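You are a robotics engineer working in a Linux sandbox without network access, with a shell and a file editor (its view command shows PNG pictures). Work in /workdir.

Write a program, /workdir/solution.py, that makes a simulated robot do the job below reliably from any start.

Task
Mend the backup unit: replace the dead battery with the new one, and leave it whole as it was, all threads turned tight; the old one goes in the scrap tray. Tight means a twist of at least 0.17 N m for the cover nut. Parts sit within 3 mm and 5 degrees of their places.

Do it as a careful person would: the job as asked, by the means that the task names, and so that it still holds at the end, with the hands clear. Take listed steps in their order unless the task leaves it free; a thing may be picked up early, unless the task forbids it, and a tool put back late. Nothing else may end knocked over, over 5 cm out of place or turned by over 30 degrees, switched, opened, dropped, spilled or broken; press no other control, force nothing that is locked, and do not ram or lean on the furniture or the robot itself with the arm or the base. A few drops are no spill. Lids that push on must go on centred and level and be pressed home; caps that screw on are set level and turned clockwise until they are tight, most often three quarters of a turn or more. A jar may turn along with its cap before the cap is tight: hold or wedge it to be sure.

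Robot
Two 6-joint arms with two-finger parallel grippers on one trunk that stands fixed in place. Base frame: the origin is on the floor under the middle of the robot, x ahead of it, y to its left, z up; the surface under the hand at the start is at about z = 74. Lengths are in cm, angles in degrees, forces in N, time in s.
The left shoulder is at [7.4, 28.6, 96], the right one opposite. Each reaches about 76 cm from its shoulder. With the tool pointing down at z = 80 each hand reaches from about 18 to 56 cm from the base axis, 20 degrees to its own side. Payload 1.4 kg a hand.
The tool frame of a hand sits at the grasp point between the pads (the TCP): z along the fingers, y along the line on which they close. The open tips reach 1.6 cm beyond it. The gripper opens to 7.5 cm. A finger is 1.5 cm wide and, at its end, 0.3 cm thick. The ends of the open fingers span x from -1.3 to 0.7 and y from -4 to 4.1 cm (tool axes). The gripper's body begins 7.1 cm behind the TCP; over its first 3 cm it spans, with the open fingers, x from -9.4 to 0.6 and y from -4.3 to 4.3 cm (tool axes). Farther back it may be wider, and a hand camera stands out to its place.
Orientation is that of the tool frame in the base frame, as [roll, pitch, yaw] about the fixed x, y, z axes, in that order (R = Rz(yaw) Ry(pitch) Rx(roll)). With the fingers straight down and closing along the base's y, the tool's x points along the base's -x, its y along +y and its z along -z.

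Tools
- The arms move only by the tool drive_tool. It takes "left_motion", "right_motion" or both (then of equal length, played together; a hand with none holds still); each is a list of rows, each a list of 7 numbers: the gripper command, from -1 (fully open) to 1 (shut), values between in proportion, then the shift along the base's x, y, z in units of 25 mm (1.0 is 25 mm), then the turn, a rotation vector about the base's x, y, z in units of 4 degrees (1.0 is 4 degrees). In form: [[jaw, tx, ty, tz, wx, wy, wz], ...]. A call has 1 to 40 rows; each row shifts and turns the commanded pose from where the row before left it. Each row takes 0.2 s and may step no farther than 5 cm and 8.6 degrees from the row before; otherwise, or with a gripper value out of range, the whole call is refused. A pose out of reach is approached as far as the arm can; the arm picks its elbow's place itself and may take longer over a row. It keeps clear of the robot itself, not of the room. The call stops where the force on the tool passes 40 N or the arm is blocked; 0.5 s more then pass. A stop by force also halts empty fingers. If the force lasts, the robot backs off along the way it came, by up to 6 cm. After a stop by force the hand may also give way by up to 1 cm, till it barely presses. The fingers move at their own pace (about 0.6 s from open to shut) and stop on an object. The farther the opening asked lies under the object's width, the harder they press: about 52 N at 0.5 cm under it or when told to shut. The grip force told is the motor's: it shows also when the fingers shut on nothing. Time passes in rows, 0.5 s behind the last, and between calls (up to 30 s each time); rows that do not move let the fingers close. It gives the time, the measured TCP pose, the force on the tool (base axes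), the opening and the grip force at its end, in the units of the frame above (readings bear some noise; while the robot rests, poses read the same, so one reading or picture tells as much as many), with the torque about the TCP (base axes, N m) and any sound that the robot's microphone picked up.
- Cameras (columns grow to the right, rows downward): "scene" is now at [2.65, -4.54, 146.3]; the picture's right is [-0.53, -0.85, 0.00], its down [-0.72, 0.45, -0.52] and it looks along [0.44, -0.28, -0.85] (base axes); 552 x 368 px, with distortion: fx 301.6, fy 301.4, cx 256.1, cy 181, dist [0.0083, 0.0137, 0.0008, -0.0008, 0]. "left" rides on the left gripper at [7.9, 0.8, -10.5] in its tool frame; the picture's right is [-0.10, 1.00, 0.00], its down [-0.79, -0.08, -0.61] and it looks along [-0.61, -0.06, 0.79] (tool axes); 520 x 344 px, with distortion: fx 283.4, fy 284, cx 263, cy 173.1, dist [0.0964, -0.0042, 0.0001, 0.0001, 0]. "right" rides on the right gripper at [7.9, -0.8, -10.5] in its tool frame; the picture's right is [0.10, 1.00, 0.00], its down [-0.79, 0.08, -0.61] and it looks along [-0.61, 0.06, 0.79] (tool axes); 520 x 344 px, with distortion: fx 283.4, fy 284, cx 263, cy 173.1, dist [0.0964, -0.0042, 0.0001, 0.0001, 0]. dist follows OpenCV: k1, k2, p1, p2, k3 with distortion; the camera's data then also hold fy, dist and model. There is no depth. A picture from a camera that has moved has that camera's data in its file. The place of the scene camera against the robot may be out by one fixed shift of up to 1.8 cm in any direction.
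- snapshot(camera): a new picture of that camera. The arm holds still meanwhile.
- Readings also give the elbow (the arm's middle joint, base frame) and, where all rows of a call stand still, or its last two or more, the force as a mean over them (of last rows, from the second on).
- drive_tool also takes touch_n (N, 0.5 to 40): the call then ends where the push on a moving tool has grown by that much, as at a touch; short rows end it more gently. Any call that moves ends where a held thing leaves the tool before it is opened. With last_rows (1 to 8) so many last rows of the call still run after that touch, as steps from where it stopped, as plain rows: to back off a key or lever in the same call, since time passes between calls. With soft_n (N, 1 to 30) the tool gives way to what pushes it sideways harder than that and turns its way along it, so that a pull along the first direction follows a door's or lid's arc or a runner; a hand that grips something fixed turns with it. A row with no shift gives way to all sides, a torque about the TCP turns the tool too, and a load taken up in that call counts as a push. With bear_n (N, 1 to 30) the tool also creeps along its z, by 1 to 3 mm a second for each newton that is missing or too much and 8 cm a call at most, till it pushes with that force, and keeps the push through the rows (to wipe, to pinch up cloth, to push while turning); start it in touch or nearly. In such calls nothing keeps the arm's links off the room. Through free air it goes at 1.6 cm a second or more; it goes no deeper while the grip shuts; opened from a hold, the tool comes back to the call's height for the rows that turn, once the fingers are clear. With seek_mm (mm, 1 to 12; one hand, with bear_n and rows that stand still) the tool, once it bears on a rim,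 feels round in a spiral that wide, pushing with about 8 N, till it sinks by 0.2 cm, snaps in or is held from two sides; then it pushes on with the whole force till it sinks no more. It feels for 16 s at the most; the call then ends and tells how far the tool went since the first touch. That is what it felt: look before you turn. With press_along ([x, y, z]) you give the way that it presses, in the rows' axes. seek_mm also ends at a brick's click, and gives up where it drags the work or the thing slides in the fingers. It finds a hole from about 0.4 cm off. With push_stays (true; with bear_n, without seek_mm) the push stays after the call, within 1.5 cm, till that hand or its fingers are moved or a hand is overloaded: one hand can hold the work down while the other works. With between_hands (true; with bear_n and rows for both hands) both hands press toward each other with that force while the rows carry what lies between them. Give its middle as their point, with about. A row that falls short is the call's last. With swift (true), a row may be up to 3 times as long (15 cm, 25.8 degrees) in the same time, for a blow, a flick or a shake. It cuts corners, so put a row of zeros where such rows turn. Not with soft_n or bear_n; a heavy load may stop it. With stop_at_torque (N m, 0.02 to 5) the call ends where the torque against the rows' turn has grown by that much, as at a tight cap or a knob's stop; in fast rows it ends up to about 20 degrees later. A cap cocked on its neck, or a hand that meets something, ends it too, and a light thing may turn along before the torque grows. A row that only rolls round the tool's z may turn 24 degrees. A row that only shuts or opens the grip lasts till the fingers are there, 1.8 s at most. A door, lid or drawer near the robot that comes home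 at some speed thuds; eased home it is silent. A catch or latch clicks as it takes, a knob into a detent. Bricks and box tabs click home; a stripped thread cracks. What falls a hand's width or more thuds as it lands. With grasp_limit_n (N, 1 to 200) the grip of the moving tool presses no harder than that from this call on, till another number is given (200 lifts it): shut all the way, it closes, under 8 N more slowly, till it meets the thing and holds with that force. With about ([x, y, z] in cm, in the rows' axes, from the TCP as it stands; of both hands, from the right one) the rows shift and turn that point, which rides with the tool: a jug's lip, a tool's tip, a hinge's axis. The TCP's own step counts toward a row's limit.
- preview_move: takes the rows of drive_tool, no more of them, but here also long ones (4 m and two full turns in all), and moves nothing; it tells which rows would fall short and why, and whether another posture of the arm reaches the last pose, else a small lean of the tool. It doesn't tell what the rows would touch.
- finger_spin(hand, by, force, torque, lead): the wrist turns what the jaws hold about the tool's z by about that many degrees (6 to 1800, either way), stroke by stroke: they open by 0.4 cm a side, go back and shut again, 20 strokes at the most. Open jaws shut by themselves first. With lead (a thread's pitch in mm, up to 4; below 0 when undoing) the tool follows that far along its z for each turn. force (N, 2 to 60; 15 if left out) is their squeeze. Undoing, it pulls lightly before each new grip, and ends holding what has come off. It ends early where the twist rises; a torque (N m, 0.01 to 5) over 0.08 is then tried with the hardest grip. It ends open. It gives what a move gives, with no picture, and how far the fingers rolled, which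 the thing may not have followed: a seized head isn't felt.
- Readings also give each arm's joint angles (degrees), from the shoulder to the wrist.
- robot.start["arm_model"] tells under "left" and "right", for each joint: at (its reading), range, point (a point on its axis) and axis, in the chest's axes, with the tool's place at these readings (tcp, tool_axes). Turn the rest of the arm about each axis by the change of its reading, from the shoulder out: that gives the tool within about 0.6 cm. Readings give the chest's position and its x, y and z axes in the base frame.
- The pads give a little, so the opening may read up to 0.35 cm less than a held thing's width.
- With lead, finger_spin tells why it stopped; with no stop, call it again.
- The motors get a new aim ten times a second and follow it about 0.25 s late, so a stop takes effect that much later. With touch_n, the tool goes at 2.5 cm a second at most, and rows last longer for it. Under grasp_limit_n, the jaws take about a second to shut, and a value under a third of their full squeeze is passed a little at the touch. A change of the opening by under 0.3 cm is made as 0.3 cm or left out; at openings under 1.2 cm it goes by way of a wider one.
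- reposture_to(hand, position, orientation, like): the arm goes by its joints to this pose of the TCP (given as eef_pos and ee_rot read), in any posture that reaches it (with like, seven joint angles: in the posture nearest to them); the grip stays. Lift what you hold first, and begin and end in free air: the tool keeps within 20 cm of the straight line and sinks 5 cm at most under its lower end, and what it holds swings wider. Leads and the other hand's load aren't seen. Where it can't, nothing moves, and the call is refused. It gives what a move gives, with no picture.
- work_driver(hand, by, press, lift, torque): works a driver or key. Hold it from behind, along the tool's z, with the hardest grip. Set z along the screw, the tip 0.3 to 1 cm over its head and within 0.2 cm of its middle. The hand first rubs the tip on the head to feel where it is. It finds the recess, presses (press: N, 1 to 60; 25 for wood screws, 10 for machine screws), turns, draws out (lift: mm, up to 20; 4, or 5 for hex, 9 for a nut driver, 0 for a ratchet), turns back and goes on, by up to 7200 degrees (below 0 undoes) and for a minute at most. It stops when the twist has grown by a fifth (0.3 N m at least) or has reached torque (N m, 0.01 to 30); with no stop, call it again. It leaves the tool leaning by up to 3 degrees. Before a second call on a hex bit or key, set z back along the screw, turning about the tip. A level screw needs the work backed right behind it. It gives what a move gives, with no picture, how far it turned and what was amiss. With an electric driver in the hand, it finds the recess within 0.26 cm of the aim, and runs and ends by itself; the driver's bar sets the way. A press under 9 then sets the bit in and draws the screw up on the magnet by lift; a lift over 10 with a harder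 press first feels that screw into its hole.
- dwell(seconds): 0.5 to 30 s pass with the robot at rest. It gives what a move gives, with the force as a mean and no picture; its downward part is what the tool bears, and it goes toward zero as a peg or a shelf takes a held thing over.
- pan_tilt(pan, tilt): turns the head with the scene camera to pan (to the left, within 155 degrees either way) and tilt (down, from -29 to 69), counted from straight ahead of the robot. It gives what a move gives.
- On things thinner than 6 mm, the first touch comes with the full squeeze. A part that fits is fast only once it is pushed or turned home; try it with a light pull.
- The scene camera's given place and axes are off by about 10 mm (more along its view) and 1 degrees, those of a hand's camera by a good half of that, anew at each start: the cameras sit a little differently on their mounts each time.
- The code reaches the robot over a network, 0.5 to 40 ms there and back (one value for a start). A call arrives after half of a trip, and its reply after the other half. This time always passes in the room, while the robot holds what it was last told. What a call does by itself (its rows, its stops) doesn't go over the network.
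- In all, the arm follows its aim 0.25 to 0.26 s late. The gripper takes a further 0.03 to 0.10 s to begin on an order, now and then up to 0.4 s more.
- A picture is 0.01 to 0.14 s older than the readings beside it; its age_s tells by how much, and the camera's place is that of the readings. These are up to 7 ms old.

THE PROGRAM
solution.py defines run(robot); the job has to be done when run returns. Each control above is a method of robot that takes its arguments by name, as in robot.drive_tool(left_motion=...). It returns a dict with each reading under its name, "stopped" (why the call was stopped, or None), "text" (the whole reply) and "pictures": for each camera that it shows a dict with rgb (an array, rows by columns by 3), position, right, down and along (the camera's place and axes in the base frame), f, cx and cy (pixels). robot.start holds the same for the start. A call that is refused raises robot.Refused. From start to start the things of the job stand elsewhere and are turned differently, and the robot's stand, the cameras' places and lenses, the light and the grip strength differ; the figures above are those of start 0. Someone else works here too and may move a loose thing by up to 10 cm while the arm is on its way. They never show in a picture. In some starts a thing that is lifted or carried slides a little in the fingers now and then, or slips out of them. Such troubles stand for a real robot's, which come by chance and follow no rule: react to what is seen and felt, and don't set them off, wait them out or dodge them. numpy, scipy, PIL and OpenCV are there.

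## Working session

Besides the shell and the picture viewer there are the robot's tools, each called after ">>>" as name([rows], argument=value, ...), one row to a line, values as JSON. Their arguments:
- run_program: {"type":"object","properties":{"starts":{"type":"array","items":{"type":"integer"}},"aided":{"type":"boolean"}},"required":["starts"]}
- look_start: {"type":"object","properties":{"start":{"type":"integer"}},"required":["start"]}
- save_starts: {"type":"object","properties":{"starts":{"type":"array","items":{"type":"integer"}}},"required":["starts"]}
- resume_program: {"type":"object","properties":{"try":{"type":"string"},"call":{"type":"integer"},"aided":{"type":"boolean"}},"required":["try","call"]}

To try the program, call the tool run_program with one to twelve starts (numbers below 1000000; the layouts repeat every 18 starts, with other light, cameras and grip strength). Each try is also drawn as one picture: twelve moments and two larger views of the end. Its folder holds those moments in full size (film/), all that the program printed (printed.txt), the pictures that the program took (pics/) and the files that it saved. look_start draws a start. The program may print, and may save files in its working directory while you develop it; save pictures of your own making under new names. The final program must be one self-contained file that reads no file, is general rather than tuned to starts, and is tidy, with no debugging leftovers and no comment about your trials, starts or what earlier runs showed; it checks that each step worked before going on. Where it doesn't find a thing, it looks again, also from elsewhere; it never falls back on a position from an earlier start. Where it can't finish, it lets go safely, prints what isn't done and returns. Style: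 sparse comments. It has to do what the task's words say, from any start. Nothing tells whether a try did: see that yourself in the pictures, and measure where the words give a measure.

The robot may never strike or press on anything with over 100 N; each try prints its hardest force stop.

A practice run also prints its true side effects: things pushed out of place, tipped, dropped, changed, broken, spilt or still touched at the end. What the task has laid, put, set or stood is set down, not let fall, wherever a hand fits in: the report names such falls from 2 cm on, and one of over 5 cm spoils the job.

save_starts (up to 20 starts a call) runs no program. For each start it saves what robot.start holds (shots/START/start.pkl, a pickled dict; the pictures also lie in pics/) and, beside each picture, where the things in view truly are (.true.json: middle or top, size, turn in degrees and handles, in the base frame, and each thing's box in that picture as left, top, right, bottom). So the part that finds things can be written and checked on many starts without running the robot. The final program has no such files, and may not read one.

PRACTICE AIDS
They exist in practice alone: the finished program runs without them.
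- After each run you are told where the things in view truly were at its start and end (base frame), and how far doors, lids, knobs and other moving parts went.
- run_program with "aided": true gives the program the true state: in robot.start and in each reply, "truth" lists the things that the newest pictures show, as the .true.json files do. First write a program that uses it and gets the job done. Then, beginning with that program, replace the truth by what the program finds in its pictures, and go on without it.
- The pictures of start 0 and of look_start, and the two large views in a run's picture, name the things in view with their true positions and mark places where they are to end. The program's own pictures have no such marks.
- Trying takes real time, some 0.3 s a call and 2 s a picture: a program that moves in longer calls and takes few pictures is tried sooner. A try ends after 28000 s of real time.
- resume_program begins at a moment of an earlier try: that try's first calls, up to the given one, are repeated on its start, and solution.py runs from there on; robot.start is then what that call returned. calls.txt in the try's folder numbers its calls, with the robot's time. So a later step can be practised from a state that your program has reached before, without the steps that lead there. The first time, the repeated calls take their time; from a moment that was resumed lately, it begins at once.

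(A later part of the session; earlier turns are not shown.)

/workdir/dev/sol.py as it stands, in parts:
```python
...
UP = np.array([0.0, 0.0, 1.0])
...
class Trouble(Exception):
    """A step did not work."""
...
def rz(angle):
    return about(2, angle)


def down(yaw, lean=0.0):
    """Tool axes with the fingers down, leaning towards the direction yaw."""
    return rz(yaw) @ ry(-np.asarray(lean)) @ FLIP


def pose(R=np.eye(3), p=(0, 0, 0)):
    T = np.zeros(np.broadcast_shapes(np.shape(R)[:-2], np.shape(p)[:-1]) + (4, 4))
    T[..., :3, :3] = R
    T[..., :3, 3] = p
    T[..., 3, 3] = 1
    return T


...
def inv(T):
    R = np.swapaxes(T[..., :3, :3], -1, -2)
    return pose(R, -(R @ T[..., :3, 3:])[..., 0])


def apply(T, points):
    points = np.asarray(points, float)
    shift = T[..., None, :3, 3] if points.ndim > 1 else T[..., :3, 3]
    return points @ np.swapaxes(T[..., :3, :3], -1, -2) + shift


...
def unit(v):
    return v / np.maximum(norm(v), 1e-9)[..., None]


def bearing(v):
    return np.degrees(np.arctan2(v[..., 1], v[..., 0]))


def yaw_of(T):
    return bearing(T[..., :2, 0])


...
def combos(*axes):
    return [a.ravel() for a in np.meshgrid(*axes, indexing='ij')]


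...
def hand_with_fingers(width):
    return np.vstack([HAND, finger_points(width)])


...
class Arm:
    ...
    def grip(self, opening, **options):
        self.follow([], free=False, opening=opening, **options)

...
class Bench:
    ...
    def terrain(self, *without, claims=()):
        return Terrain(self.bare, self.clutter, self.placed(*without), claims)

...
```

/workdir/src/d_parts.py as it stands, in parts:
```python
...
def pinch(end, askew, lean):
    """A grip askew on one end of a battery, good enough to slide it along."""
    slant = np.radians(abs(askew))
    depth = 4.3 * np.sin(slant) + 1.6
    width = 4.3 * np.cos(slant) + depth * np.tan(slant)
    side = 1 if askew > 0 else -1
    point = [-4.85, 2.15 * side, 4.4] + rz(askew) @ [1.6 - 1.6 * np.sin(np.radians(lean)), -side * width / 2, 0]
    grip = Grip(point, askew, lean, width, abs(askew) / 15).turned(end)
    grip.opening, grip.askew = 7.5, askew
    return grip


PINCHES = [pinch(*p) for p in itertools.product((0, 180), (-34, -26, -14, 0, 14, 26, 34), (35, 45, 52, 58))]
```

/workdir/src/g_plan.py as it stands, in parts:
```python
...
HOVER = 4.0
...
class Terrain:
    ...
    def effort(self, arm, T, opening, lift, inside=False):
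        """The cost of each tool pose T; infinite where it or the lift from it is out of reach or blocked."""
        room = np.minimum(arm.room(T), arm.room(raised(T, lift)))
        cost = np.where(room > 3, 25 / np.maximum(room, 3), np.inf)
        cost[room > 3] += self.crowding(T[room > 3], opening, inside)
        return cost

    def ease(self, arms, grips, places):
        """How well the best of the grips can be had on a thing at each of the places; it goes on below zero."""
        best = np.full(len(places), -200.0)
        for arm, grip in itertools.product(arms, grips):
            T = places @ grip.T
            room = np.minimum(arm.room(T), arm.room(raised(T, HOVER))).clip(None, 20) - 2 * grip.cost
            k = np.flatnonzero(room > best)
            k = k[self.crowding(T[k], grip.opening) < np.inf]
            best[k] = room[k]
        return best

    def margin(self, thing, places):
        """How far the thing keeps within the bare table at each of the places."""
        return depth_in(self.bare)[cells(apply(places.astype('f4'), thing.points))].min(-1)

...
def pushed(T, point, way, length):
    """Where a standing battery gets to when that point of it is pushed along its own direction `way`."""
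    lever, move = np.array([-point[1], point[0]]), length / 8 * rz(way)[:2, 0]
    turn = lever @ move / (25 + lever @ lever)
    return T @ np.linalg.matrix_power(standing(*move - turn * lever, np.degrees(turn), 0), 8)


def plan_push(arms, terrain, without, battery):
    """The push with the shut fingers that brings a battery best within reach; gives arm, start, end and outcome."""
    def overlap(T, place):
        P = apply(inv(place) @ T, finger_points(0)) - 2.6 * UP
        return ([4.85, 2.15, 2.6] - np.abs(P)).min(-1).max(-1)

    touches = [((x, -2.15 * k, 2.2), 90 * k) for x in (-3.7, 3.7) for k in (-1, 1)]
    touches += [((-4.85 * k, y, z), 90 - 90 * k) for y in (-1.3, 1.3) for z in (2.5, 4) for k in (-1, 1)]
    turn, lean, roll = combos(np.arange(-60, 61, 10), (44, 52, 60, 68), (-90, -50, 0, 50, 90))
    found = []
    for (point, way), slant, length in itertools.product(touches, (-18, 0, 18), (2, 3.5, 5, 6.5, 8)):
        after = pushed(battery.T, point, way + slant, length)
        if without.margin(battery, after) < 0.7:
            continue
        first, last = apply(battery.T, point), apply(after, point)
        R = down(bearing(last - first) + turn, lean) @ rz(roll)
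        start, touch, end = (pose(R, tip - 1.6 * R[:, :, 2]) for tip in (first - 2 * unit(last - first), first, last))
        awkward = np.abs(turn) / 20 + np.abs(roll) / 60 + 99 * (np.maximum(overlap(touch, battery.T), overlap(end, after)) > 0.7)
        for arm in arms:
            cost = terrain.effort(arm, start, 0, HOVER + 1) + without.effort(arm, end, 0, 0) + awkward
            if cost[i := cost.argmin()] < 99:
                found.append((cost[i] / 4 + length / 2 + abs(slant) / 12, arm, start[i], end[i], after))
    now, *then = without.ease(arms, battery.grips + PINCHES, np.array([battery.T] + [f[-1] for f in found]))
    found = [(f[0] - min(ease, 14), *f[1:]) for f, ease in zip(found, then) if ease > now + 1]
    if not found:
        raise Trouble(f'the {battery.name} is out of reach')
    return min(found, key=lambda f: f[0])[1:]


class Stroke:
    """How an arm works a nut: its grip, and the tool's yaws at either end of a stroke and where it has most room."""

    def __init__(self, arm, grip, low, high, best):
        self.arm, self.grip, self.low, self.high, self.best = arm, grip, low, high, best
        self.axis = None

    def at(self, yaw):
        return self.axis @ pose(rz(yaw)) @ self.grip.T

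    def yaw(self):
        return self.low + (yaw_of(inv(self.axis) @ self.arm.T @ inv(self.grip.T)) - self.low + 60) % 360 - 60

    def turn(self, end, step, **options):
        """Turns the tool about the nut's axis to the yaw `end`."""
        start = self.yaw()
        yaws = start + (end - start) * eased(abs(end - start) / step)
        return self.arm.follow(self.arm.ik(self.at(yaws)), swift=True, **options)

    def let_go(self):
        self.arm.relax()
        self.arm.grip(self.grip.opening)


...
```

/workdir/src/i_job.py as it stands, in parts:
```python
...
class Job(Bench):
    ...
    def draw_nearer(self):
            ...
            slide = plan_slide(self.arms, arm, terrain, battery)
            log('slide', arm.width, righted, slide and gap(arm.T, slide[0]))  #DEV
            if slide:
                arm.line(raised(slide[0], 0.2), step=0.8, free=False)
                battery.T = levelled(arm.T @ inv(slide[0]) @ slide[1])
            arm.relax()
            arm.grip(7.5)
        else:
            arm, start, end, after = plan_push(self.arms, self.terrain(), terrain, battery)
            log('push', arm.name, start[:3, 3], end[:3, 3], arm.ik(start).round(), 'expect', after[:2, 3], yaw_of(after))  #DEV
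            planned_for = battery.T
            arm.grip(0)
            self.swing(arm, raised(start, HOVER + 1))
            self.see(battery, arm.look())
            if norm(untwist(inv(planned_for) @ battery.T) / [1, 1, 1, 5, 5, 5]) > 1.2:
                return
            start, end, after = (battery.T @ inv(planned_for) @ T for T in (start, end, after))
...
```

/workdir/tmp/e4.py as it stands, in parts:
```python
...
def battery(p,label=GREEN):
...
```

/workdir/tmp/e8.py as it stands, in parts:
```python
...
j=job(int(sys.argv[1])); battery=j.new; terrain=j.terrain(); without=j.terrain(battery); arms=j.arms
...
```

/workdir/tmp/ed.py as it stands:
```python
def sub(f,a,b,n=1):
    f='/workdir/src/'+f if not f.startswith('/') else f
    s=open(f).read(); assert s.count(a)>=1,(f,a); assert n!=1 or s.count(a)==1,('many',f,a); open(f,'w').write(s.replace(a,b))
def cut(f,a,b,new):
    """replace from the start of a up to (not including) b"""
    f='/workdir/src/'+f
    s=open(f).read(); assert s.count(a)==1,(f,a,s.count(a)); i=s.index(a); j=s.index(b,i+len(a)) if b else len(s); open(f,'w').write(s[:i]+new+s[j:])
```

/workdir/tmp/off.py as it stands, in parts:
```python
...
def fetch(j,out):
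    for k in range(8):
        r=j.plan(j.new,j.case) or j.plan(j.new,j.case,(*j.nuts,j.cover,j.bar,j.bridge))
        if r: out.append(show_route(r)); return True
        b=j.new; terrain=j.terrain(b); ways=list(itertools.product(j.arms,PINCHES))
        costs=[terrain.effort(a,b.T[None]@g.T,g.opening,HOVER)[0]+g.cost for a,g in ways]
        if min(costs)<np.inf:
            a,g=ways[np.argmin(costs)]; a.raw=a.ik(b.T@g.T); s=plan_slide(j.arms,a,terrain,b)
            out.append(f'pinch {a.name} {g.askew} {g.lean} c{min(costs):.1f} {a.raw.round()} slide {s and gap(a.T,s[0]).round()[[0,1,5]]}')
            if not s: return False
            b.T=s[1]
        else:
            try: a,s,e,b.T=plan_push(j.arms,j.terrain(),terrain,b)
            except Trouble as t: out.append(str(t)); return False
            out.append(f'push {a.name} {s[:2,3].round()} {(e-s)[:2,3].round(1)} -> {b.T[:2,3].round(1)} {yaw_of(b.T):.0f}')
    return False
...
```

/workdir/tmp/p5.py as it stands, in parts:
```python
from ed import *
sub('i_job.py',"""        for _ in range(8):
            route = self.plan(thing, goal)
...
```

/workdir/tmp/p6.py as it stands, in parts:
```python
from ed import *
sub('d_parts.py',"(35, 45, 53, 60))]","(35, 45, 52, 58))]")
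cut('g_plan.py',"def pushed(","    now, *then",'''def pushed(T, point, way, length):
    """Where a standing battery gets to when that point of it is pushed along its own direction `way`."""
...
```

```bash
cd /workdir/tmp && python - <<'E'
from ed import *
cut('g_plan.py','def plan_push(','class Stroke','''def pushes(arms, terrain, battery, place):
    """The pushes that shut fingers can give a battery at that place: cost, arm, start, end and outcome."""
    def overlap(T, place):
        P = apply(inv(place) @ T, hand_with_fingers(0)) - 2.6 * UP
        return ([4.85, 2.15, 2.6] - np.abs(P)).min(-1).max(-1)

    touches = [((x, -2.15 * k, 2.2), 90 * k) for x in (-3.7, 3.7) for k in (-1, 1)]
    touches += [((-4.85 * k, y, z), 90 - 90 * k) for y in (-1.3, 1.3) for z in (2.5, 4) for k in (-1, 1)]
    turn, lean, roll = combos(np.arange(-70, 71, 10), (44, 52, 60, 68), (-90, -50, 0, 50, 90))
    for (point, way), slant, length in itertools.product(touches, (-22, 0, 22), (2.5, 4.5, 7)):
        after = pushed(place, point, way + slant, length)
        if terrain.margin(battery, after) < 0.7:
            continue
        first, last = apply(place, point), apply(after, point)
        R = down(bearing(last - first) + turn, lean) @ rz(roll)
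        start, touch, end = (pose(R, tip - 1.6 * R[:, :, 2]) for tip in (first - 2 * unit(last - first), first, last))
        for arm in arms:
            cost = terrain.effort(arm, start, 0, HOVER + 1) + np.abs(turn) / 20 + np.abs(roll) / 60
            k = np.flatnonzero(cost < np.inf)
            k = k[(overlap(start[k], place) < -0.8) & (np.maximum(overlap(touch[k], place), overlap(end[k], after)) < 0.7)]
            cost = cost[k] + terrain.effort(arm, end[k], 0, 0)
            if (cost < np.inf).any():
                i = k[cost.argmin()]
                yield cost.min() / 4 + length / 3 + abs(slant) / 20, arm, start[i], end[i], after


def plan_push(arms, terrain, battery):
    """The first of up to four pushes that bring a battery within reach; gives arm, start, end and outcome."""
    chains = [(0, None, battery.T)]
    for _ in range(4):
        chains = [(cost + more, first or push, push[-1])
                  for cost, first, place in chains for more, *push in pushes(arms, terrain, battery, place)]
        if not chains:
            break
        costs, _, places = zip(*chains)
        ease = terrain.ease(arms, battery.grips + PINCHES, np.array(places))
        order = np.argsort(costs - ease.clip(None, 10))
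        if ease[order[0]] > 3:
            return chains[order[0]][1]
        unlike = {(*np.round(places[i][:2, 3] / 2), round(yaw_of(places[i]) / 8)): chains[i] for i in order[::-1]}
        chains = [chains[i] for i in order if any(chains[i] is c for c in unlike.values())][:8]
    raise Trouble(f'the {battery.name} is out of reach')


''')
sub('g_plan.py','.clip(None, 20) - 2 * grip.cost','.clip(None, 20) - grip.cost')
sub('i_job.py','plan_push(self.arms, self.terrain(), terrain, battery)','plan_push(self.arms, terrain, battery)')
sub('/workdir/tmp/off.py','plan_push(j.arms,j.terrain(),terrain,b)','plan_push(j.arms,terrain,b)')
sub('d_parts.py','point = [-4.85, 2.15 * side, 4.4] +','point = [-4.85, 2.15 * side, 4.9] +')
sub('d_parts.py','(35, 45, 52, 58))]','(35, 45, 52, 57, 62))]')
E
cd .. && python build.py && cd tmp && timeout 550 python off.py 14 3 13 16 17
```

```text
1979 lines
== 14 True t5
    push right [70. -9.] [0.3 4.5] -> [73.5  0.9] -96
    push left [74.  8.] [-1.  -6.4] -> [72.3 -3.3] -102
    pinch right -34 62 c11.9 [ 15.  77.  44.   0.  65. -14.] slide [-2.  1.  0.]
    pinch right -34 57 c10.0 [ 17.  74.  46.   6.  68. -15.] slide [-10.   0.  45.]
    l x1.5 yaw-0 lean40 ->(56,38,0) c11.9 ; l x0.0 yaw-0 lean10 ->(53,19,-112) c11.9
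== 3 True t1
    push right [ 72. -21.] [1.  8.9] -> [69.9 -7.8] -61
    pinch left 26 62 c11.3 [28. 78. 42. -2. 84. -3.] slide [-13.   0.  30.]
    l x0.0 yaw-0 lean40 ->(50,17,-73) c3.5
== 13 True t3
    pinch right -34 52 c8.2 [24. 70. 52.  6. 88. -2.] slide [-13.   0.   0.]
    r x0.0 yaw180 lean30 ->(48,-2,-75) c10.3 ; l x0.0 yaw-0 lean20 ->(49,18,-74) c10.3
== 16 True t3
    pinch left 14 52 c7.4 [ 25.  74.  42.  19.  61. -26.] slide [-10.   8.  15.]
    l x0.0 yaw-0 lean30 ->(46,8,60) c9.3 ; l x0.0 yaw180 lean10 ->(47,32,-122) c9.3
== 17 True t3
    pinch right 34 52 c8.7 [ 23.  75.  41.  14. 107.  14.] slide [-12.  -4.   0.]
    r x0.0 yaw180 lean40 ->(46,-1,-90) c10.0 ; l x0.0 yaw-0 lean20 ->(50,19,-72) c10.0
```

>>> run_program(starts=[32,21,31,18,23,25], aided=true)

```text
start 32: the program ran to its end; ended at 327 s after 125 calls; force stops 0; side effects: none; picture: runs/029_start32/film.png
truly, at the start (base frame, cm): backup unit case middle [55.3, 17.8, 78.9], turned -112.0 degrees; new battery middle [73.0, -1.5, 76.8], turned -92.0 degrees; backup unit cover middle [55.3, 17.8, 81.5], turned -112.0 degrees; cover nut middle [55.1, 25.6, 83.6], turned -112.0 degrees; cover nut middle [49.7, 12.3, 83.6], turned -112.0 degrees; scrap tray top [63.1, -17.1, 74.4], turned -88.0 degrees
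truly, at the end (base frame, cm): backup unit case middle [55.3, 17.8, 78.9], turned -112.0 degrees; new battery middle [75.0, 3.8, 76.8], turned -106.0 degrees; backup unit cover middle [55.3, 17.8, 81.5], turned -112.0 degrees; cover nut middle [55.1, 25.6, 83.6], turned -112.0 degrees; cover nut middle [49.7, 12.3, 83.6], turned -112.0 degrees; scrap tray top [63.1, -17.1, 74.4], turned -88.0 degrees
Stopped: the new battery is out of reach. Not done: bring the new battery within reach; take off the left nut; take off the right nut; take off the cover; take off the clamp bar; take off the contact bridge; put the dead battery in the scrap tray; fit the new battery; fit the contact bridge; fit the clamp bar; fit the cover; tighten the left nut; tighten the right nut; clear the hands.

start 21: the program ran to its end; ended at 1201 s after 668 calls; force stops 0; side effects: none; picture: runs/029_start21/film.png
truly, at the start (base frame, cm): backup unit case middle [52.1, 17.9, 78.9], turned -73.0 degrees; new battery middle [70.9, -13.6, 76.8], turned -85.0 degrees; backup unit cover middle [52.1, 17.9, 81.5], turned -73.0 degrees; cover nut middle [47.0, 23.8, 83.6], turned -73.0 degrees; cover nut middle [51.3, 10.1, 83.6], turned -73.0 degrees; scrap tray top [50.9, -23.6, 74.4], turned -93.0 degrees; scrap tray middle [50.9, -23.6, 75.7], turned -93.0 degrees
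truly, at the end (base frame, cm): backup unit case middle [52.1, 17.8, 78.9], turned -72.0 degrees; backup unit cover middle [52.0, 17.7, 81.5], turned -72.0 degrees; cover nut middle [46.9, 23.7, 83.6], turned 5.0 degrees; cover nut middle [51.3, 10.0, 83.6], turned -118.0 degrees; dead battery middle [50.0, -23.8, 77.2], turned -42.0 degrees; scrap tray top [50.6, -24.2, 74.4], turned -95.0 degrees
The battery is replaced and the unit is closed.

start 31: the program ran to its end; ended at 1058 s after 603 calls; force stops 0; side effects: none; picture: runs/029_start31/film.png
truly, at the start (base frame, cm): backup unit case middle [50.9, 18.8, 78.9], turned -74.0 degrees; new battery middle [68.5, 0.2, 76.8], turned -119.0 degrees; backup unit cover middle [50.9, 18.8, 81.5], turned -74.0 degrees; cover nut middle [45.9, 24.8, 83.6], turned -74.0 degrees; cover nut middle [49.9, 11.0, 83.6], turned -74.0 degrees; scrap tray top [60.0, -21.7, 74.4], turned -92.0 degrees; scrap tray middle [60.0, -21.7, 75.7], turned -92.0 degrees
truly, at the end (base frame, cm): backup unit case middle [50.8, 18.8, 78.9], turned -74.0 degrees; backup unit cover middle [50.7, 18.8, 81.5], turned -74.0 degrees; cover nut middle [45.8, 24.8, 83.6], turned -33.0 degrees; cover nut middle [49.8, 11.0, 83.6], turned 139.0 degrees; dead battery middle [59.9, -21.7, 77.2], turned 178.0 degrees; scrap tray top [60.0, -21.7, 74.4], turned -92.0 degrees
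The battery is replaced and the unit is closed.

start 18: the program ran to its end; ended at 857 s after 532 calls; force stops 0; side effects: none; picture: runs/029_start18/film.png
truly, at the start (base frame, cm): backup unit case middle [49.4, -6.7, 78.9], turned -157.0 degrees; new battery middle [31.5, -49.3, 76.8], turned 148.0 degrees; backup unit cover middle [49.4, -6.7, 81.5], turned -157.0 degrees; cover nut middle [54.8, -1.0, 83.6], turned -157.0 degrees; cover nut middle [41.6, -6.6, 83.6], turned -157.0 degrees; scrap tray middle [14.4, -50.8, 75.7], turned -140.0 degrees; backup unit leaflet middle [47.0, -58.8, 87.3], turned -135.0 degrees
truly, at the end (base frame, cm): backup unit case middle [49.4, -6.7, 78.9], turned -157.0 degrees; new battery middle [48.5, -4.6, 77.6], turned -157.0 degrees; clamp bar middle [36.1, -35.7, 75.2], turned 135.0 degrees; backup unit cover middle [54.0, -25.2, 77.5], turned -165.0 degrees; contact bridge middle [51.3, -9.6, 78.4], turned -157.0 degrees; cover nut middle [32.5, -13.5, 74.8], turned 131.0 degrees; cover nut middle [33.0, -22.3, 74.8], turned -8.0 degrees; dead battery middle [14.3, -50.1, 77.2], turned 130.0 degrees; scrap tray middle [14.4, -50.8, 75.7], turned -140.0 degrees; backup unit leaflet middle [47.0, -58.8, 87.3], turned -135.0 degrees; folded orange t-shirt middle [-4.9, -69.6, 76.9], turned -134.0 degrees; folded orange t-shirt middle [-4.1, -71.3, 74.9], turned -136.0 degrees
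Stopped: the backup unit is not where it was. Not done: fit the contact bridge; fit the clamp bar; fit the cover; tighten the left nut; tighten the right nut; clear the hands.

start 23: the program ran to its end; ended at 1125 s after 644 calls; force stops 0; side effects: none; picture: runs/029_start23/film.png
truly, at the start (base frame, cm): backup unit case middle [49.9, 29.5, 78.9], turned -61.0 degrees; new battery middle [70.7, -4.6, 76.8], turned -3.0 degrees; backup unit cover middle [49.9, 29.6, 81.5], turned -61.0 degrees; cover nut middle [43.7, 34.3, 83.6], turned -61.0 degrees; cover nut middle [50.7, 21.8, 83.6], turned -61.0 degrees; scrap tray top [53.2, -22.2, 74.4], turned -122.0 degrees; scrap tray middle [53.2, -22.2, 75.7], turned -122.0 degrees; folded orange t-shirt middle [60.7, -52.7, 76.9], turned -89.0 degrees; folded orange t-shirt middle [62.5, -53.4, 74.9], turned -91.0 degrees
truly, at the end (base frame, cm): backup unit case middle [49.9, 29.5, 78.9], turned -61.0 degrees; backup unit cover middle [49.8, 29.6, 81.5], turned -61.0 degrees; cover nut middle [43.7, 34.3, 83.6], turned -39.0 degrees; cover nut middle [50.7, 21.7, 83.6], turned -30.0 degrees; dead battery middle [52.7, -22.4, 77.2], turned -33.0 degrees
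The battery is replaced and the unit is closed.

start 25: the program ran to its end; ended at 580 s after 316 calls; force stops 0; side effects: none; picture: runs/029_start25/film.png
truly, at the start (base frame, cm): backup unit case middle [49.1, 10.2, 78.9], turned -73.0 degrees; new battery middle [73.8, 11.2, 76.8], turned -47.0 degrees; backup unit cover middle [49.1, 10.2, 81.5], turned -73.0 degrees; cover nut middle [44.0, 16.1, 83.6], turned -73.0 degrees; cover nut middle [48.3, 2.4, 83.6], turned -73.0 degrees; scrap tray top [70.2, -7.0, 74.4], turned -34.0 degrees
truly, at the end (base frame, cm): backup unit case middle [49.1, 10.2, 78.9], turned -73.0 degrees; new battery middle [53.8, 31.9, 76.8], turned -30.0 degrees; clamp bar middle [41.9, 52.4, 75.2], turned -15.0 degrees; backup unit cover middle [35.9, 36.4, 77.5], turned 75.0 degrees; contact bridge middle [62.3, 19.7, 75.0], turned -120.0 degrees; cover nut middle [32.6, 17.0, 74.8], turned -37.0 degrees; cover nut middle [55.4, 45.3, 74.8], turned 24.0 degrees; dead battery middle [47.0, 9.6, 78.7], turned -72.0 degrees; scrap tray top [70.2, -7.0, 74.4], turned -34.0 degrees; screen cloth middle [16.2, 59.0, 74.3], its own corners [[17.2, 44.7, 74.3], [30.3, 59.4, 74.3], [15.5, 72.7, 74.3], [2.4, 57.9, 74.3]], 100% lying open; screwdriver middle [36.4, 74.2, 75.1], turned -135.0 degrees; charger box middle [3.5, -79.2, 75.8], turned -131.0 degrees
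Stopped: the dead battery is not found. Not done: put the dead battery in the scrap tray; fit the new battery; fit the contact bridge; fit the clamp bar; fit the cover; tighten the left nut; tighten the right nut; clear the hands.
```

```bash
cd /workdir && python tmp/sm.py 029_start32 029_start21 029_start31 029_start23 | grep -v -E " do | rubbed"
```

```text
## 029_start32
 s0 44 77 see scrap tray 0.40 fit 0.64 270 like 0.48 [ 0.47 -0.54 -0.09 -0.28 0.1 0.33] err [ 0.29 0.11 -0.04 0.04]
 s1 46 79 route new battery NONE
 s1 46 79 route new battery NONE
 s1 46 79 push right [74.18 -8.7 78.99] [72.65 -4.47 78.99] [ 17. 77. 45. 8. 72. -104.] expect [72.59 1.25] -93.20
 s1 51 93 pushed [ 0.35 -1. 0.08 -0.77 -0.07 -1.26] [-9.5 -5.7 -0.3]
 s1 58 112 route new battery NONE
 s1 58 112 route new battery NONE
 s1 58 112 push right [70.8 -6.64 78.99] [70.02 2.32 78.99] [ 19. 69. 61. 1. 69. -107.] expect [74.48 6.75] -120.29
 s1 61 125 STOPPED stopped in row 6 (right hand): the arm was blocked; the commanded pose is now the measured one
 s1 62 126 STOPPED stopped in row 3 (right hand): the arm was blocked; the commanded pose is now the measured one
 s1 67 140 pushed [ 0.07 -0.96 -1. -0.99 1.18 -1.13] [-15.8 -9.3 3.7]
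 s1 74 160 route new battery NONE
 s1 74 160 route new battery NONE
 s1 74 160 push left [75.75 13.98 78.8 ] [72.11 5.75 78.8 ] [ 9. 85. 30. 10. 60. -69.] expect [72.84 -0.23] -108.06
 s1 78 169 SHORT [ -0.47 0.95 -14.41 12.39 -0.78 -1.36]
 s1 82 178 pushed [ 0.27 1.27 -0.42 1.06 0.08 1.59] [10.3 -0.3 -2.7]
 s1 88 194 see new battery 0.40 fit 0.86 420 like 0.81 [ 1.1 0.63 0.12 -0.23 0.6 4.27] err [ 0.38 0.23 0.12 -0.66]
 s1 88 194 route new battery NONE
 s1 88 194 route new battery NONE
 s1 88 194 push left [75.75 7.7 78.6 ] [74.56 3.36 78.6 ] [ 14. 87. 33. -5. 61. -63.] expect [72.92 -1.94] -107.37
 s1 94 211 pushed [ 0.62 1.48 0.16 0.79 -0.38 1.84] [-1.8 2.9 2.5]
 s1 100 226 route new battery NONE
 s1 100 226 route new battery NONE
 s1 100 226 push right [70.5 -8.68 78.99] [70.16 -4.19 78.99] [ 17. 70. 54. 7. 68. -68.] expect [74.1 0.68] -112.32
 s1 105 240 pushed [ 0.2 -1.04 -0.53 -0.96 0.76 -1.32] [-16.8 -8.5 3.3]
 s1 111 255 route new battery NONE
 s1 111 255 route new battery NONE
 s1 111 255 push right [72.71 -7.36 78.8 ] [72.53 -0.86 78.8 ] [ 20. 73. 62. -15. 80. -96.] expect [74.35 4.85] -112.23
 s1 114 265 STOPPED stopped in row 6 (right hand): the arm was blocked; the commanded pose is now the measured one
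 s1 118 276 pushed [ 0.19 -0.99 -0.61 -1.01 0.4 -1.63] [-8.4 -6.4 3. ]
 s1 124 293 see new battery 0.40 fit 0.93 403 like 0.83 [ 1.11 -0.9 0.18 -0.19 0.86 5.09] err [ 0.36 0.24 0.18 -0.96]
 s1 124 293 route new battery NONE
 s1 124 293 route new battery NONE
 s1 124 293 TROUBLE the new battery is out of reach
 s1 124 293 route new battery NONE
 s1 124 293 route new battery NONE
 s1 124 293 TROUBLE the new battery is out of reach
 s1 124 293 route new battery NONE
 s1 124 293 route new battery NONE
 s1 124 293 TROUBLE the new battery is out of reach
 s1 124 293 route new battery NONE
 s1 124 293 route new battery NONE
 s1 124 293 TROUBLE the new battery is out of reach
 s1 124 293 route new battery NONE
 s1 124 293 route new battery NONE
 s1 124 293 TROUBLE the new battery is out of reach
 s1 124 293 route new battery NONE
 s1 124 293 route new battery NONE
 s1 124 293 TROUBLE the new battery is out of reach
## 029_start21
 s0 46 76 see new battery 0.40 fit 0.81 397 like 0.79 [ 1.55 -0.56 0.01 -0.26 0.49 1.96] err [ 0.05 -0.16 0.01 -0.51]
 s1 46 76 route new battery NONE
 s1 46 76 route new battery NONE
 s1 46 76 push right [70.55 -6.36 78.8 ] [ 70.54 -15.36 78.8 ] [ 27. 72. 53. 4. 129. 79.] expect [ 70.05 -20.53] -95.89
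 s1 51 90 pushed [-0.15 1.37 0.09 1.34 -0.33 1.57] [ 6.1 4. -3.1]
 s1 56 99 see new battery 0.40 fit 0.26 400 like 0.48 [ 0.5 -0.33 0.2 -0.02 0.02 0.78] err [ -1.47 -0.92 0.2 -15.73]
 s1 56 99 see new battery 1.50 fit 0.88 398 like 0.80 [ 1.97 0.41 -0.26 -0.17 1.27 16.67] err [ 0.06 -0.16 -0.26 0.16]
 s1 56 99 route new battery NONE
 s1 56 99 route new battery NONE
 s1 56 99 push right [ 67.48 -25.43 77.19] [ 73.57 -23.18 77.19] [ 5. 56. 88. -15. 78. -59.] expect [ 74.6 -18.47] -57.81
 s1 62 113 pushed [-0.38 -0.47 -0.74 -0.47 1.16 -0.51] [-9.8 -2. 1.6]
 s1 67 122 route new battery NONE
 s1 67 122 route new battery NONE
 s1 67 122 pinch right 34 57 10.42 [ 18. 77. 40. 14. 122. 25.]
 s1 76 132 STOPPED stopped in row 1 (right hand): the held thing left the tool; the commanded pose is now the measured one
 s1 76 132 slide 4.87 22.97 [-12.22 4.45 0. -0. -0. 15. ]
 s1 83 145 see new battery 0.40 fit 0.83 419 like 0.74 [ 1.08 0.16 -0.03 -0.23 -0.01 6.49] err [ 0.07 -0.13 -0.03 -0.06]
 s3 264 506 gauge right nut fit 0.47 46 in tool [ 0. -0. -0.01 0. -0.66 -0.01] width 2.13
 s3 264 506 gauge right nut fit 0.46 44 in tool [ 0.15 0. -0.2 -0.01 -0.81 0.01] width 2.13
 s8 357 646 gauge new battery fit 0.62 152 in tool [-0.2 0.01 -0.44 -0.13 0.04 0.13] width 4.27
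 s8 359 650 gauge new battery fit 0.49 151 in tool [ 0.02 -0.02 -0.03 0.17 -0.02 -0.61] width 4.27
 s8 359 650 gauge new battery fit 0.50 152 in tool [ 0.01 -0.03 -0.03 0.32 -0.03 -0.63] width 4.27
 s8 361 652 gauge new battery fit 0.44 142 in tool [-0.01 0.02 0.03 -0.08 -0.09 0.5 ] width 4.27
 s8 361 652 gauge new battery fit 0.43 142 in tool [-0.1 0. 0.12 -0.1 -0.32 0.21] width 4.27
## 029_start31
 s0 44 81 see scrap tray 0.40 fit 0.64 233 like 0.60 [ 1.19 -0.63 0.01 -0.24 0.03 0.15] err [ -0.01 -0.58 0.01 179.81]
 s1 46 84 route new battery NONE
 s1 46 84 route new battery NONE
 s1 46 84 pinch right -34 52 8.08 [24. 68. 54. 5. 87. -2.]
 s1 53 93 STOPPED stopped in row 1 (right hand): the held thing left the tool; the commanded pose is now the measured one
 s1 53 93 slide 4.63 -26.92 [-7. 0. 0. 0. 0. 0.]
 s1 60 103 see new battery 0.40 fit 0.85 240 like 0.80 [ 1.27 0.28 0.01 0.12 0.2 -5.33] err [ 0.11 -0.34 0.01 -0.38]
 s1 70 117 gauge new battery fit 0.64 87 in tool [-0.42 0.01 -0.42 0.08 -0.88 -0.18] width 4.28
 s6 273 490 gauge contact bridge fit 0.90 155 in tool [-0.14 0.01 -0.43 0.16 -0.54 0.02] width 3.50
 s7 289 512 gauge dead battery fit 0.53 89 in tool [-0.06 -0.02 0.11 0.04 -0.75 -0.29] width 4.29
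 s7 289 512 gauge dead battery fit 0.53 90 in tool [-0.07 -0.03 0.12 0.06 -0.78 -0.32] width 4.29
## 029_start23
 s0 44 71 see scrap tray 1.50 fit 0.60 243 like 0.68 [ 1.03 -0.67 -0.37 -0.39 -0.57 0.13] err [-0.16 -0.23 -0.32 -0.88]
 s0 46 74 see new battery 0.40 fit 0.67 411 like 0.73 [ 1.59 -0.26 -0.12 -0.24 0.45 1.29] err [-0.01 -0.23 -0.12 0.27]
 s5 233 444 gauge clamp bar fit 0.47 45 in tool [ 0.02 0.02 0.04 -0.12 -0.31 -0.05] width 1.29
 s5 233 444 gauge clamp bar fit 0.46 45 in tool [ 0.01 0.02 0.06 -0.16 -0.27 -0.09] width 1.29
 s10 350 606 gauge clamp bar fit 0.35 46 in tool [-0.05 0.01 -0.09 -0.09 0.7 -0.12] width 1.29
 s10 350 606 gauge clamp bar fit 0.38 44 in tool [ 0.41 0.02 -0.41 -0.14 0.63 -0.2 ] width 1.29
 s10 365 628 above clamp bar 1 (0, 0) [-0.06 0.02 4.28 -0.3 0.9 -0.1 ]
 s10 370 636 above clamp bar 2 (0, 0) [-0.04 -0.02 4.29 -0.15 0.72 -0.12]
 s10 377 644 above clamp bar 3 [0.1 0. ] [ 0.11 -0.02 4.46 -0.35 0.36 0.04]
 s10 384 654 above clamp bar 4 [-0.09 0.08] [-0.17 0.08 4.24 -0.41 0.94 -0.27]
 s10 391 663 above clamp bar 5 [ 0.01 -0.14] [-0.03 -0.17 4.32 0.27 0.98 -0.23]
```

```bash
cd /workdir && grep -A38 "STEP 9" runs/029_start18/log.txt | tr -s ' ' | cut -c1-150; echo; grep -A22 "STEP 7" runs/029_start25/log.txt | tr -s ' ' | cut -c1-150
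```

```text
361 582 === STEP 9 fit the contact bridge cpu 23
361 582 route contact bridge r x0.0 yaw-90 lean8 ->(50,-9,-157) c2.7
363 588 travel right 2 3 [ 12. 31. 117. 54. 79. 25.] miss [-0.09 0.06 -0.32 -0.12 -0.21 -0.09]
364 588 snap 51 right
364 588 see contact bridge 0.40 fit 0.83 140 like 0.60 [-0.05 -0.05 0.11 0.03 0.12 -0.03] err [-0.57 0.14 -0. 0.55]
366 591 reach contact bridge [ 0.06 -0.09 -0.06 0.27 -0.11 -0.13]
368 594 lift contact bridge [-0.08 -0.02 -0.07 0.02 -0.04 0.01] [ 0. 1. -3.4]
369 594 snap 52 right
369 594 gauge contact bridge fit 0.59 68 in tool [-0.08 -0.01 -0.17 0.06 0.62 0.11] width 3.51
370 599 travel right 2 3 [ 28. 55. 53. 72. 81. -85.] miss [ 0.1 -0.03 0.05 0.11 0.03 -0.11]
371 599 snap 53 right
371 599 gauge contact bridge fit 0.42 71 in tool [ 0.14 0. 0.02 -0.06 -1.48 0.31] width 3.51
371 599 gauge contact bridge fit 0.52 57 in tool [ 0.46 0. -1.01 -0.15 5.7 0.39] width 3.51
371 599 see backup unit 0.40 fit 0.60 920 like 0.57 [-0.06 -0.05 0.03 -0.03 -0.03 -0.14] err [-0.16 0.29 0.08 -0.29]
371 599 see backup unit 1.50 fit 0.60 923 like 0.57 [-0.06 -0.05 0.03 -0.04 -0.03 -0.14] err [-0.16 0.29 0.08 -0.29]
373 602 snap 54 right
373 602 gauge contact bridge fit 0.48 56 in tool [-0. 0. 0.01 0.04 0.04 -0.09] width 3.51
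373 602 gauge contact bridge fit 0.54 60 in tool [ 0.14 0.01 0.02 0.07 -2.42 -0.23] width 3.51
373 602 see backup unit 0.40 fit 0.58 790 like 0.56 [ 0.05 0.02 0.04 -0.04 -0.04 0.08] err [-0.11 0.31 0.09 -0.22]
373 602 see backup unit 1.50 fit 0.59 790 like 0.56 [ 0.05 0.02 0.04 -0.05 -0.04 0.08] err [-0.11 0.31 0.09 -0.22]
374 603 nudged [ 0.09 -0.07 1.27 0.51 -0.06 -0.38]
375 604 nudged [-0.07 -0.11 1.04 -0.07 -0.08 -0.22]
376 604 nudged [-0.03 -0.08 1.04 -0.03 -0.17 0.19]
377 605 nudged [-0.03 -0.01 1.29 0.09 -0.37 -0.09]
377 605 above contact bridge 0 (0, 0) [-0.03 -0.01 1.29 0.09 -0.37 -0.09]
378 607 landed [-0.08 -0.04 0.8 -0.13 0.03 -0.03] [-8.9 -5.2 4.5]
379 610 rubbed [ 0.15 0.18 0.92 0.35 -0.46 -0.14] [11.8 4.8 0.9]
381 612 nudged [ 0.09 0.05 1.73 -0.07 0.04 0.03]
382 613 nudged [-0. -0. 1.15 -0.35 0.57 0.03]
382 613 above contact bridge 1 (0, 0) [-0. -0. 1.15 -0.35 0.57 0.03]
383 614 landed [ 0.1 0.02 0.88 -0.01 -0.22 0.03] [6.4 3.6 2.3]
384 618 rubbed [ 0.13 0.06 0.91 0.22 -0.38 -0.22] [9.7 5.2 2.1]
386 620 nudged [ 0.02 0.03 1.53 -0.02 0.1 0.11]
386 620 above contact bridge 2 (0, 0) [ 0.02 0.03 1.53 -0.02 0.1 0.11]
387 622 landed [-0.13 0.01 0.86 -0.11 0.28 -0.34] [7.2 1.4 7. ]
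388 625 rubbed [ 0.01 0.04 0.9 0.17 -0.18 -0.08] [8.4 4.3 0.6]
390 626 snap 55 right
390 626 gauge contact bridge fit 0.54 61 in tool [ 0.06 0.01 -0.06 -0.05 0.14 -0. ] width 3.51
390 626 gauge contact bridge fit 0.55 59 in tool [ 0.06 0.02 -0.07 -0.07 0.15 -0.11] width 3.51

286 504 === STEP 7 put the dead battery in the scrap tray cpu 23
286 504 route dead battery r x-1.5 yaw180 lean48 ->(69,-8,-153) c10.6
288 510 travel left 1 0 [-55. -5. 92. 75. 90. 0.] miss [ 0.29 0.22 -0.45 -0.03 -0.16 0.18]
289 516 travel right 0 1 [ 38. 61. 52. 46. 46. -61.] miss [-0.08 -0.35 0.72 -1.04 0.05 0.25]
290 516 snap 41 right
290 516 see backup unit 0.40 fit 0.78 549 like 0.66 [-0.18 0.11 -0.01 -0.02 0.18 -0.07] err [0. 0.24 0.04 0.47]
295 523 reach dead battery [0.07 0.07 0.22 0.12 0.05 0.05]
297 527 STOPPED stopped in row 10 (right hand): the held thing left the tool; the commanded pose is now the measured one
297 527 lift dead battery [-0.81 -1.16 -2.61 -4.08 3.1 -0.75] [-5.4 -3.4 -1. ]
298 527 snap 42 right
298 527 DROPPED dead battery [ 1.05 1.48 8.54 4.06 -2.93 0.76]
299 528 TROUBLE the dead battery is not where it was
300 533 travel right 0 0 [-55. -5. 92. 75. 90. 0.] miss [-0.03 -0.09 0.35 -0.12 -0.19 -0.21]
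302 534 snap 43 scene
302 534 spot dead battery 0.42 (array([47.37, 17.68, 73.98]), np.float64(18.0)) err [ 0.37 8.08 -1.92 90.08]
303 538 travel left 0 0 [22. 23. 86. 62. 88. -8.] miss [-0.68 0.44 -0.48 -0.2 -0.64 -1.2 ]
304 538 snap 44 left
304 538 spot dead battery 0.26 (array([55.04, 3.05, 73.93]), np.float64(38.0)) err [ 8.04 -6.56 -1.97 110.32]
305 543 travel left 0 0 [-20. -15. 156. 14. 46. -54.] miss [-0.06 1.41 -0.89 -0.44 -0.29 -0.88]
306 543 snap 45 left
306 543 spot dead battery 0.34 (array([56.93, -0.77, 74.79]), np.float64(134.0)) err [ 9.94 -10.37 -1.11 -153.98]
307 548 travel left 0 0 [-55. -5. 92. 75. 90. 0.] miss [ 0.43 0.74 -0.47 -0.54 -0.33 -0. ]
308 552 travel right 0 0 [ 47. -8. 155. -16. 92. 1.] miss [0.3 0.03 0.08 0.06 1.22 1.03]
```

```bash
cd /workdir/tmp && python mv.py 3 1 29:18:52 29:18:53 29:18:55 29:25:41 29:25:42 29:25:43; python sm.py 029_start18 | grep -v -E "gauge|above|rubbed" | head -40
```

```text
## 029_start18
 s0 51 96 see scrap tray 0.40 fit 0.56 230 like 0.50 [ 0.6 1.28 0.19 -0.12 0.34 2.95] err [ -0.14 -0.17 0.19 -179.48]
 s0 51 96 see scrap tray 1.50 fit 0.57 229 like 0.50 [ 0.59 1.3 0.21 -0.14 0.44 2.94] err [ -0.15 -0.15 0.21 -179.49]
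 s8 334 549 see new battery 0.40 fit 0.04 217 like 0.18 [-0.24 -0.4 -0.05 0.03 0.03 -0.65] err [ 1.2 -9.33 -0.05 3.59]
 s8 334 549 see new battery 1.50 fit 0.07 205 like 0.30 [ 1.12 2.71 -0.21 0.25 0.24 -1.98] err [ 2.58 -6.22 -0.21 2.26]
 s8 334 549 TROUBLE the new battery is not where it was
 s8 337 553 spot new battery 0.75 (([ 30.18, -40.18, 73.79]), (145.0)) err [ 0.1 0.23 -0.21 1.17]
 s9 493 763 see backup unit 0.40 fit 0.43 815 like 0.56 [-0.11 0.09 0.03 -0.22 0.02 0.15] err [-0.2 0.41 0.07 -0.12]
 s9 493 763 see backup unit 1.50 fit 0.42 815 like 0.56 [-0.12 0.11 0.02 -0.2 0.11 0.12] err [-0.2 0.42 0.07 -0.14]
 s9 493 763 seat contact bridge 0.58 [-0.08 -0.92 0.53 0.65 -0.02 0.04]
 s9 495 767 see backup unit 0.40 fit 0.45 973 like 0.65 [-0.04 -0.03 -0.03 -0.21 0.1 0.14] err [-0.12 0.29 0.02 -0.11]
 s9 495 767 see backup unit 1.50 fit 0.44 964 like 0.65 [-0.04 -0.04 -0.03 -0.27 0.09 0.06] err [-0.12 0.28 0.02 -0.19]
 s9 495 767 seat contact bridge 0.38 [ 0.25 -0.98 0.26 0.42 0.04 -0.4 ]
 s9 497 771 see backup unit 0.40 fit 0.45 979 like 0.71 [ 0.07 -0.01 -0.01 -0.34 0.09 -0.05] err [-0.05 0.31 0.04 -0.24]
 s9 497 771 see backup unit 1.50 fit 0.45 980 like 0.71 [ 0.07 -0.01 -0.01 -0.36 0.09 -0.06] err [-0.04 0.31 0.04 -0.24]
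 s9 497 771 seat contact bridge 0.37 [ 0.1 -0.64 0.32 -0.03 1.24 0.59]
 s9 497 771 TROUBLE the contact bridge does not sit right
 s9 501 782 see backup unit 0.40 fit 0.47 338 like 0.63 [-0.05 -0.19 0.09 -0.94 -0.38 0.35] err [-0.13 0.2 0.14 0.1 ]
 s9 501 782 see backup unit 1.50 fit 0.48 337 like 0.64 [-0.1 -0.21 0.08 -1.11 -0.74 0.84] err [-0.21 0.2 0.12 0.6 ]
 s9 507 790 see backup unit 0.40 fit 0 0 like 0.00 [ 0. 0. 0. 0. 0. -0.] err [-0.22 0.22 0.05 0.6 ]
 s9 507 790 see backup unit 1.50 fit 0 0 like 0.00 [ 0. 0. 0. 0. 0. -0.] err [-0.22 0.22 0.05 0.6 ]
 s9 507 790 TROUBLE the backup unit is not where it was
 s9 510 798 spot backup unit 0.75 (([49.83, -6.51, 73.77]), (-157.0)) err [ 0.46 0.27 -0.18 0.31]
 s9 512 805 see backup unit 0.40 fit 0 0 like 0.00 [ 0. 0. 0. -0. 0. -0.] err [0.47 0.28 0.05 0.31]
 s9 512 805 see backup unit 1.50 fit 0 0 like 0.00 [ 0. 0. 0. -0. 0. -0.] err [0.47 0.28 0.05 0.31]
 s9 512 805 TROUBLE the backup unit is not where it was
 s9 515 812 spot backup unit 0.76 (([49.9 , -6.56, 73.7 ]), (-157.0)) err [ 0.54 0.24 -0.25 0.22]
 s9 517 818 see backup unit 0.40 fit 0 0 like 0.00 [ 0. 0. 0. -0. -0. 0.] err [0.54 0.26 0.05 0.22]
 s9 517 818 see backup unit 1.50 fit 0 0 like 0.00 [ 0. 0. 0. -0. -0. 0.] err [0.54 0.26 0.05 0.22]
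 s9 517 818 TROUBLE the backup unit is not where it was
 s9 520 825 spot backup unit 0.76 (([49.89, -6.55, 73.71]), (-157.0)) err [ 0.53 0.25 -0.24 0.23]
 s9 522 832 see backup unit 0.40 fit 0 0 like 0.00 [ 0. 0. 0. -0. 0. 0.] err [0.53 0.27 0.05 0.23]
 s9 522 832 see backup unit 1.50 fit 0 0 like 0.00 [ 0. 0. 0. -0. 0. 0.] err [0.53 0.27 0.05 0.23]
 s9 522 832 TROUBLE the backup unit is not where it was
 s9 525 838 spot backup unit 0.76 (([49.92, -6.56, 73.68]), (-157.0)) err [ 0.55 0.24 -0.28 0.2 ]
 s9 527 845 see backup unit 0.40 fit 0 0 like 0.00 [ 0. 0. 0. 0. 0. -0.] err [0.56 0.26 0.05 0.19]
 s9 527 845 see backup unit 1.50 fit 0 0 like 0.00 [ 0. 0. 0. 0. 0. -0.] err [0.56 0.26 0.05 0.19]
 s9 527 845 TROUBLE the backup unit is not where it was
 s9 527 845 route contact bridge NONE
 s9 528 849 STOPPED stopped in row 8 (left hand): the force on the tool changed by as much as was asked; the commanded pose now lies on the row's line, as far along as the to
```

View /workdir/tmp/a.png

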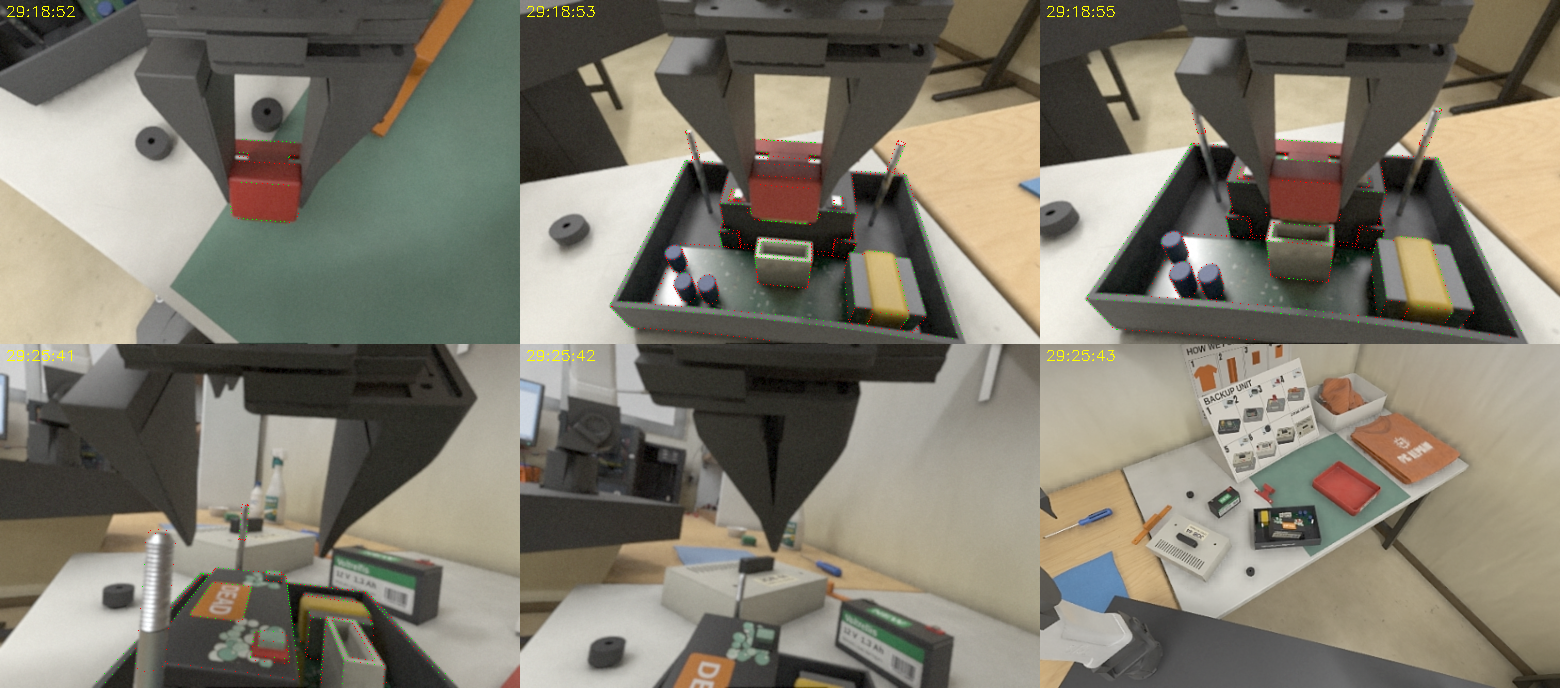

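```bash
cd /workdir/tmp && awk '$1>=497 && $1<=508' ../runs/029_start18/log.txt | tr -s ' ' | cut -c1-130 | tail -22; grep -B1 "gauge clamp bar" ../runs/029_start23/log.txt | tr -s ' ' | cut -c1-70 | head -20; grep "route clamp" ../runs/029_start23/log.txt;  grep -B1 -E "gauge (right nut fit 0.4|new battery fit 0.4)" ../runs/029_start21/log.txt | grep snap
```

```text
497 771 see backup unit 1.50 fit 0.45 980 like 0.71 [ 0.07 -0.01 -0.01 -0.36 0.09 -0.06] err [-0.04 0.31 0.04 -0.24]
497 771 seat contact bridge 0.37 [ 0.1 -0.64 0.32 -0.03 1.24 0.59]
497 771 TROUBLE the contact bridge does not sit right
497 771 route contact bridge l x0.0 yaw90 lean40 ->(50,-9,-157) c3.0
499 776 travel right 0 0 [-55. -5. 92. 75. 90. 0.] miss [-0.13 0.47 -0.8 0.73 -0.23 0.27]
500 782 travel left 0 1 [ 38. 55. 59. 31. 71. -23.] miss [-0.11 -0.26 0.95 -0.88 -0.28 -0.04]
501 782 snap 63 left
501 782 see backup unit 0.40 fit 0.47 338 like 0.63 [-0.05 -0.19 0.09 -0.94 -0.38 0.35] err [-0.13 0.2 0.14 0.1 ]
501 782 see backup unit 1.50 fit 0.48 337 like 0.64 [-0.1 -0.21 0.08 -1.11 -0.74 0.84] err [-0.21 0.2 0.12 0.6 ]
502 784 reach contact bridge [-0. -0.04 -0.04 -0.28 -0.23 0.04]
504 788 lift contact bridge [-0.02 0.05 0.27 0.01 -0.18 0.12] [ 0.9 -0.3 -2.3]
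505 788 snap 64 left
505 788 gauge contact bridge fit 0.43 141 in tool [ 0.3 0.02 0.23 -0.17 5. 0.95] width 3.48
505 788 gauge contact bridge fit 0.70 106 in tool [ 1.18 0.01 0.26 -0.61 21.34 0.95] width 3.48
506 790 travel left 2 1 [ 35. 44. 89. -11. 62. -14.] miss [ 0.16 -0.24 0.02 0.27 0.2 0.04]
507 790 snap 65 left
507 790 gauge contact bridge fit 0.54 106 in tool [-0.01 0.01 0.02 0.05 0. -0.16] width 3.48
507 790 gauge contact bridge fit 0.55 104 in tool [ 0.1 0.07 -0.33 0.11 -0.79 -0.14] width 3.48
507 790 see backup unit 0.40 fit 0 0 like 0.00 [ 0. 0. 0. 0. 0. -0.] err [-0.22 0.22 0.05 0.6 ]
507 790 see backup unit 1.50 fit 0 0 like 0.00 [ 0. 0. 0. 0. 0. -0.] err [-0.22 0.22 0.05 0.6 ]
507 790 TROUBLE the backup unit is not where it was
508 796 travel left 2 0 [-55. -5. 92. 75. 90. 0.] miss [-0.21 0.23 -0.2 0.58 -0.51 -0.2 ]
231 437 snap 33 left
231 437 gauge clamp bar fit 0.88 45 in tool [ 0.15 -0.02 -0.21 0.02 0.
--
233 444 snap 34 left
233 444 gauge clamp bar fit 0.47 45 in tool [ 0.02 0.02 0.04 -0.12 -0.
233 444 gauge clamp bar fit 0.46 45 in tool [ 0.01 0.02 0.06 -0.16 -0.
--
350 606 snap 60 left
350 606 gauge clamp bar fit 0.35 46 in tool [-0.05 0.01 -0.09 -0.09 0.
350 606 gauge clamp bar fit 0.38 44 in tool [ 0.41 0.02 -0.41 -0.14 0.
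--
352 614 snap 61 left
352 614 gauge clamp bar fit 0.85 47 in tool [-0.07 -0. -0.18 0.04 0.86
--
354 616 snap 62 left
354 616 gauge clamp bar fit 0.85 45 in tool [ 0.03 0. -0.02 -0.01 -0.1
--
374 642 snap 63 left
374 642 gauge clamp bar fit 0.86 46 in tool [ 0.04 -0. -0.05 0.05 0.4 
221 424 route clamp bar l x0.0 yaw-0 lean32 ->(46,70,90) c5.7
342 596 route clamp bar l x0.0 yaw-0 lean32 ->(47,28,-61) c2.8
264 506 snap 32 left
359 650 snap 57 left
361 652 snap 58 left
```

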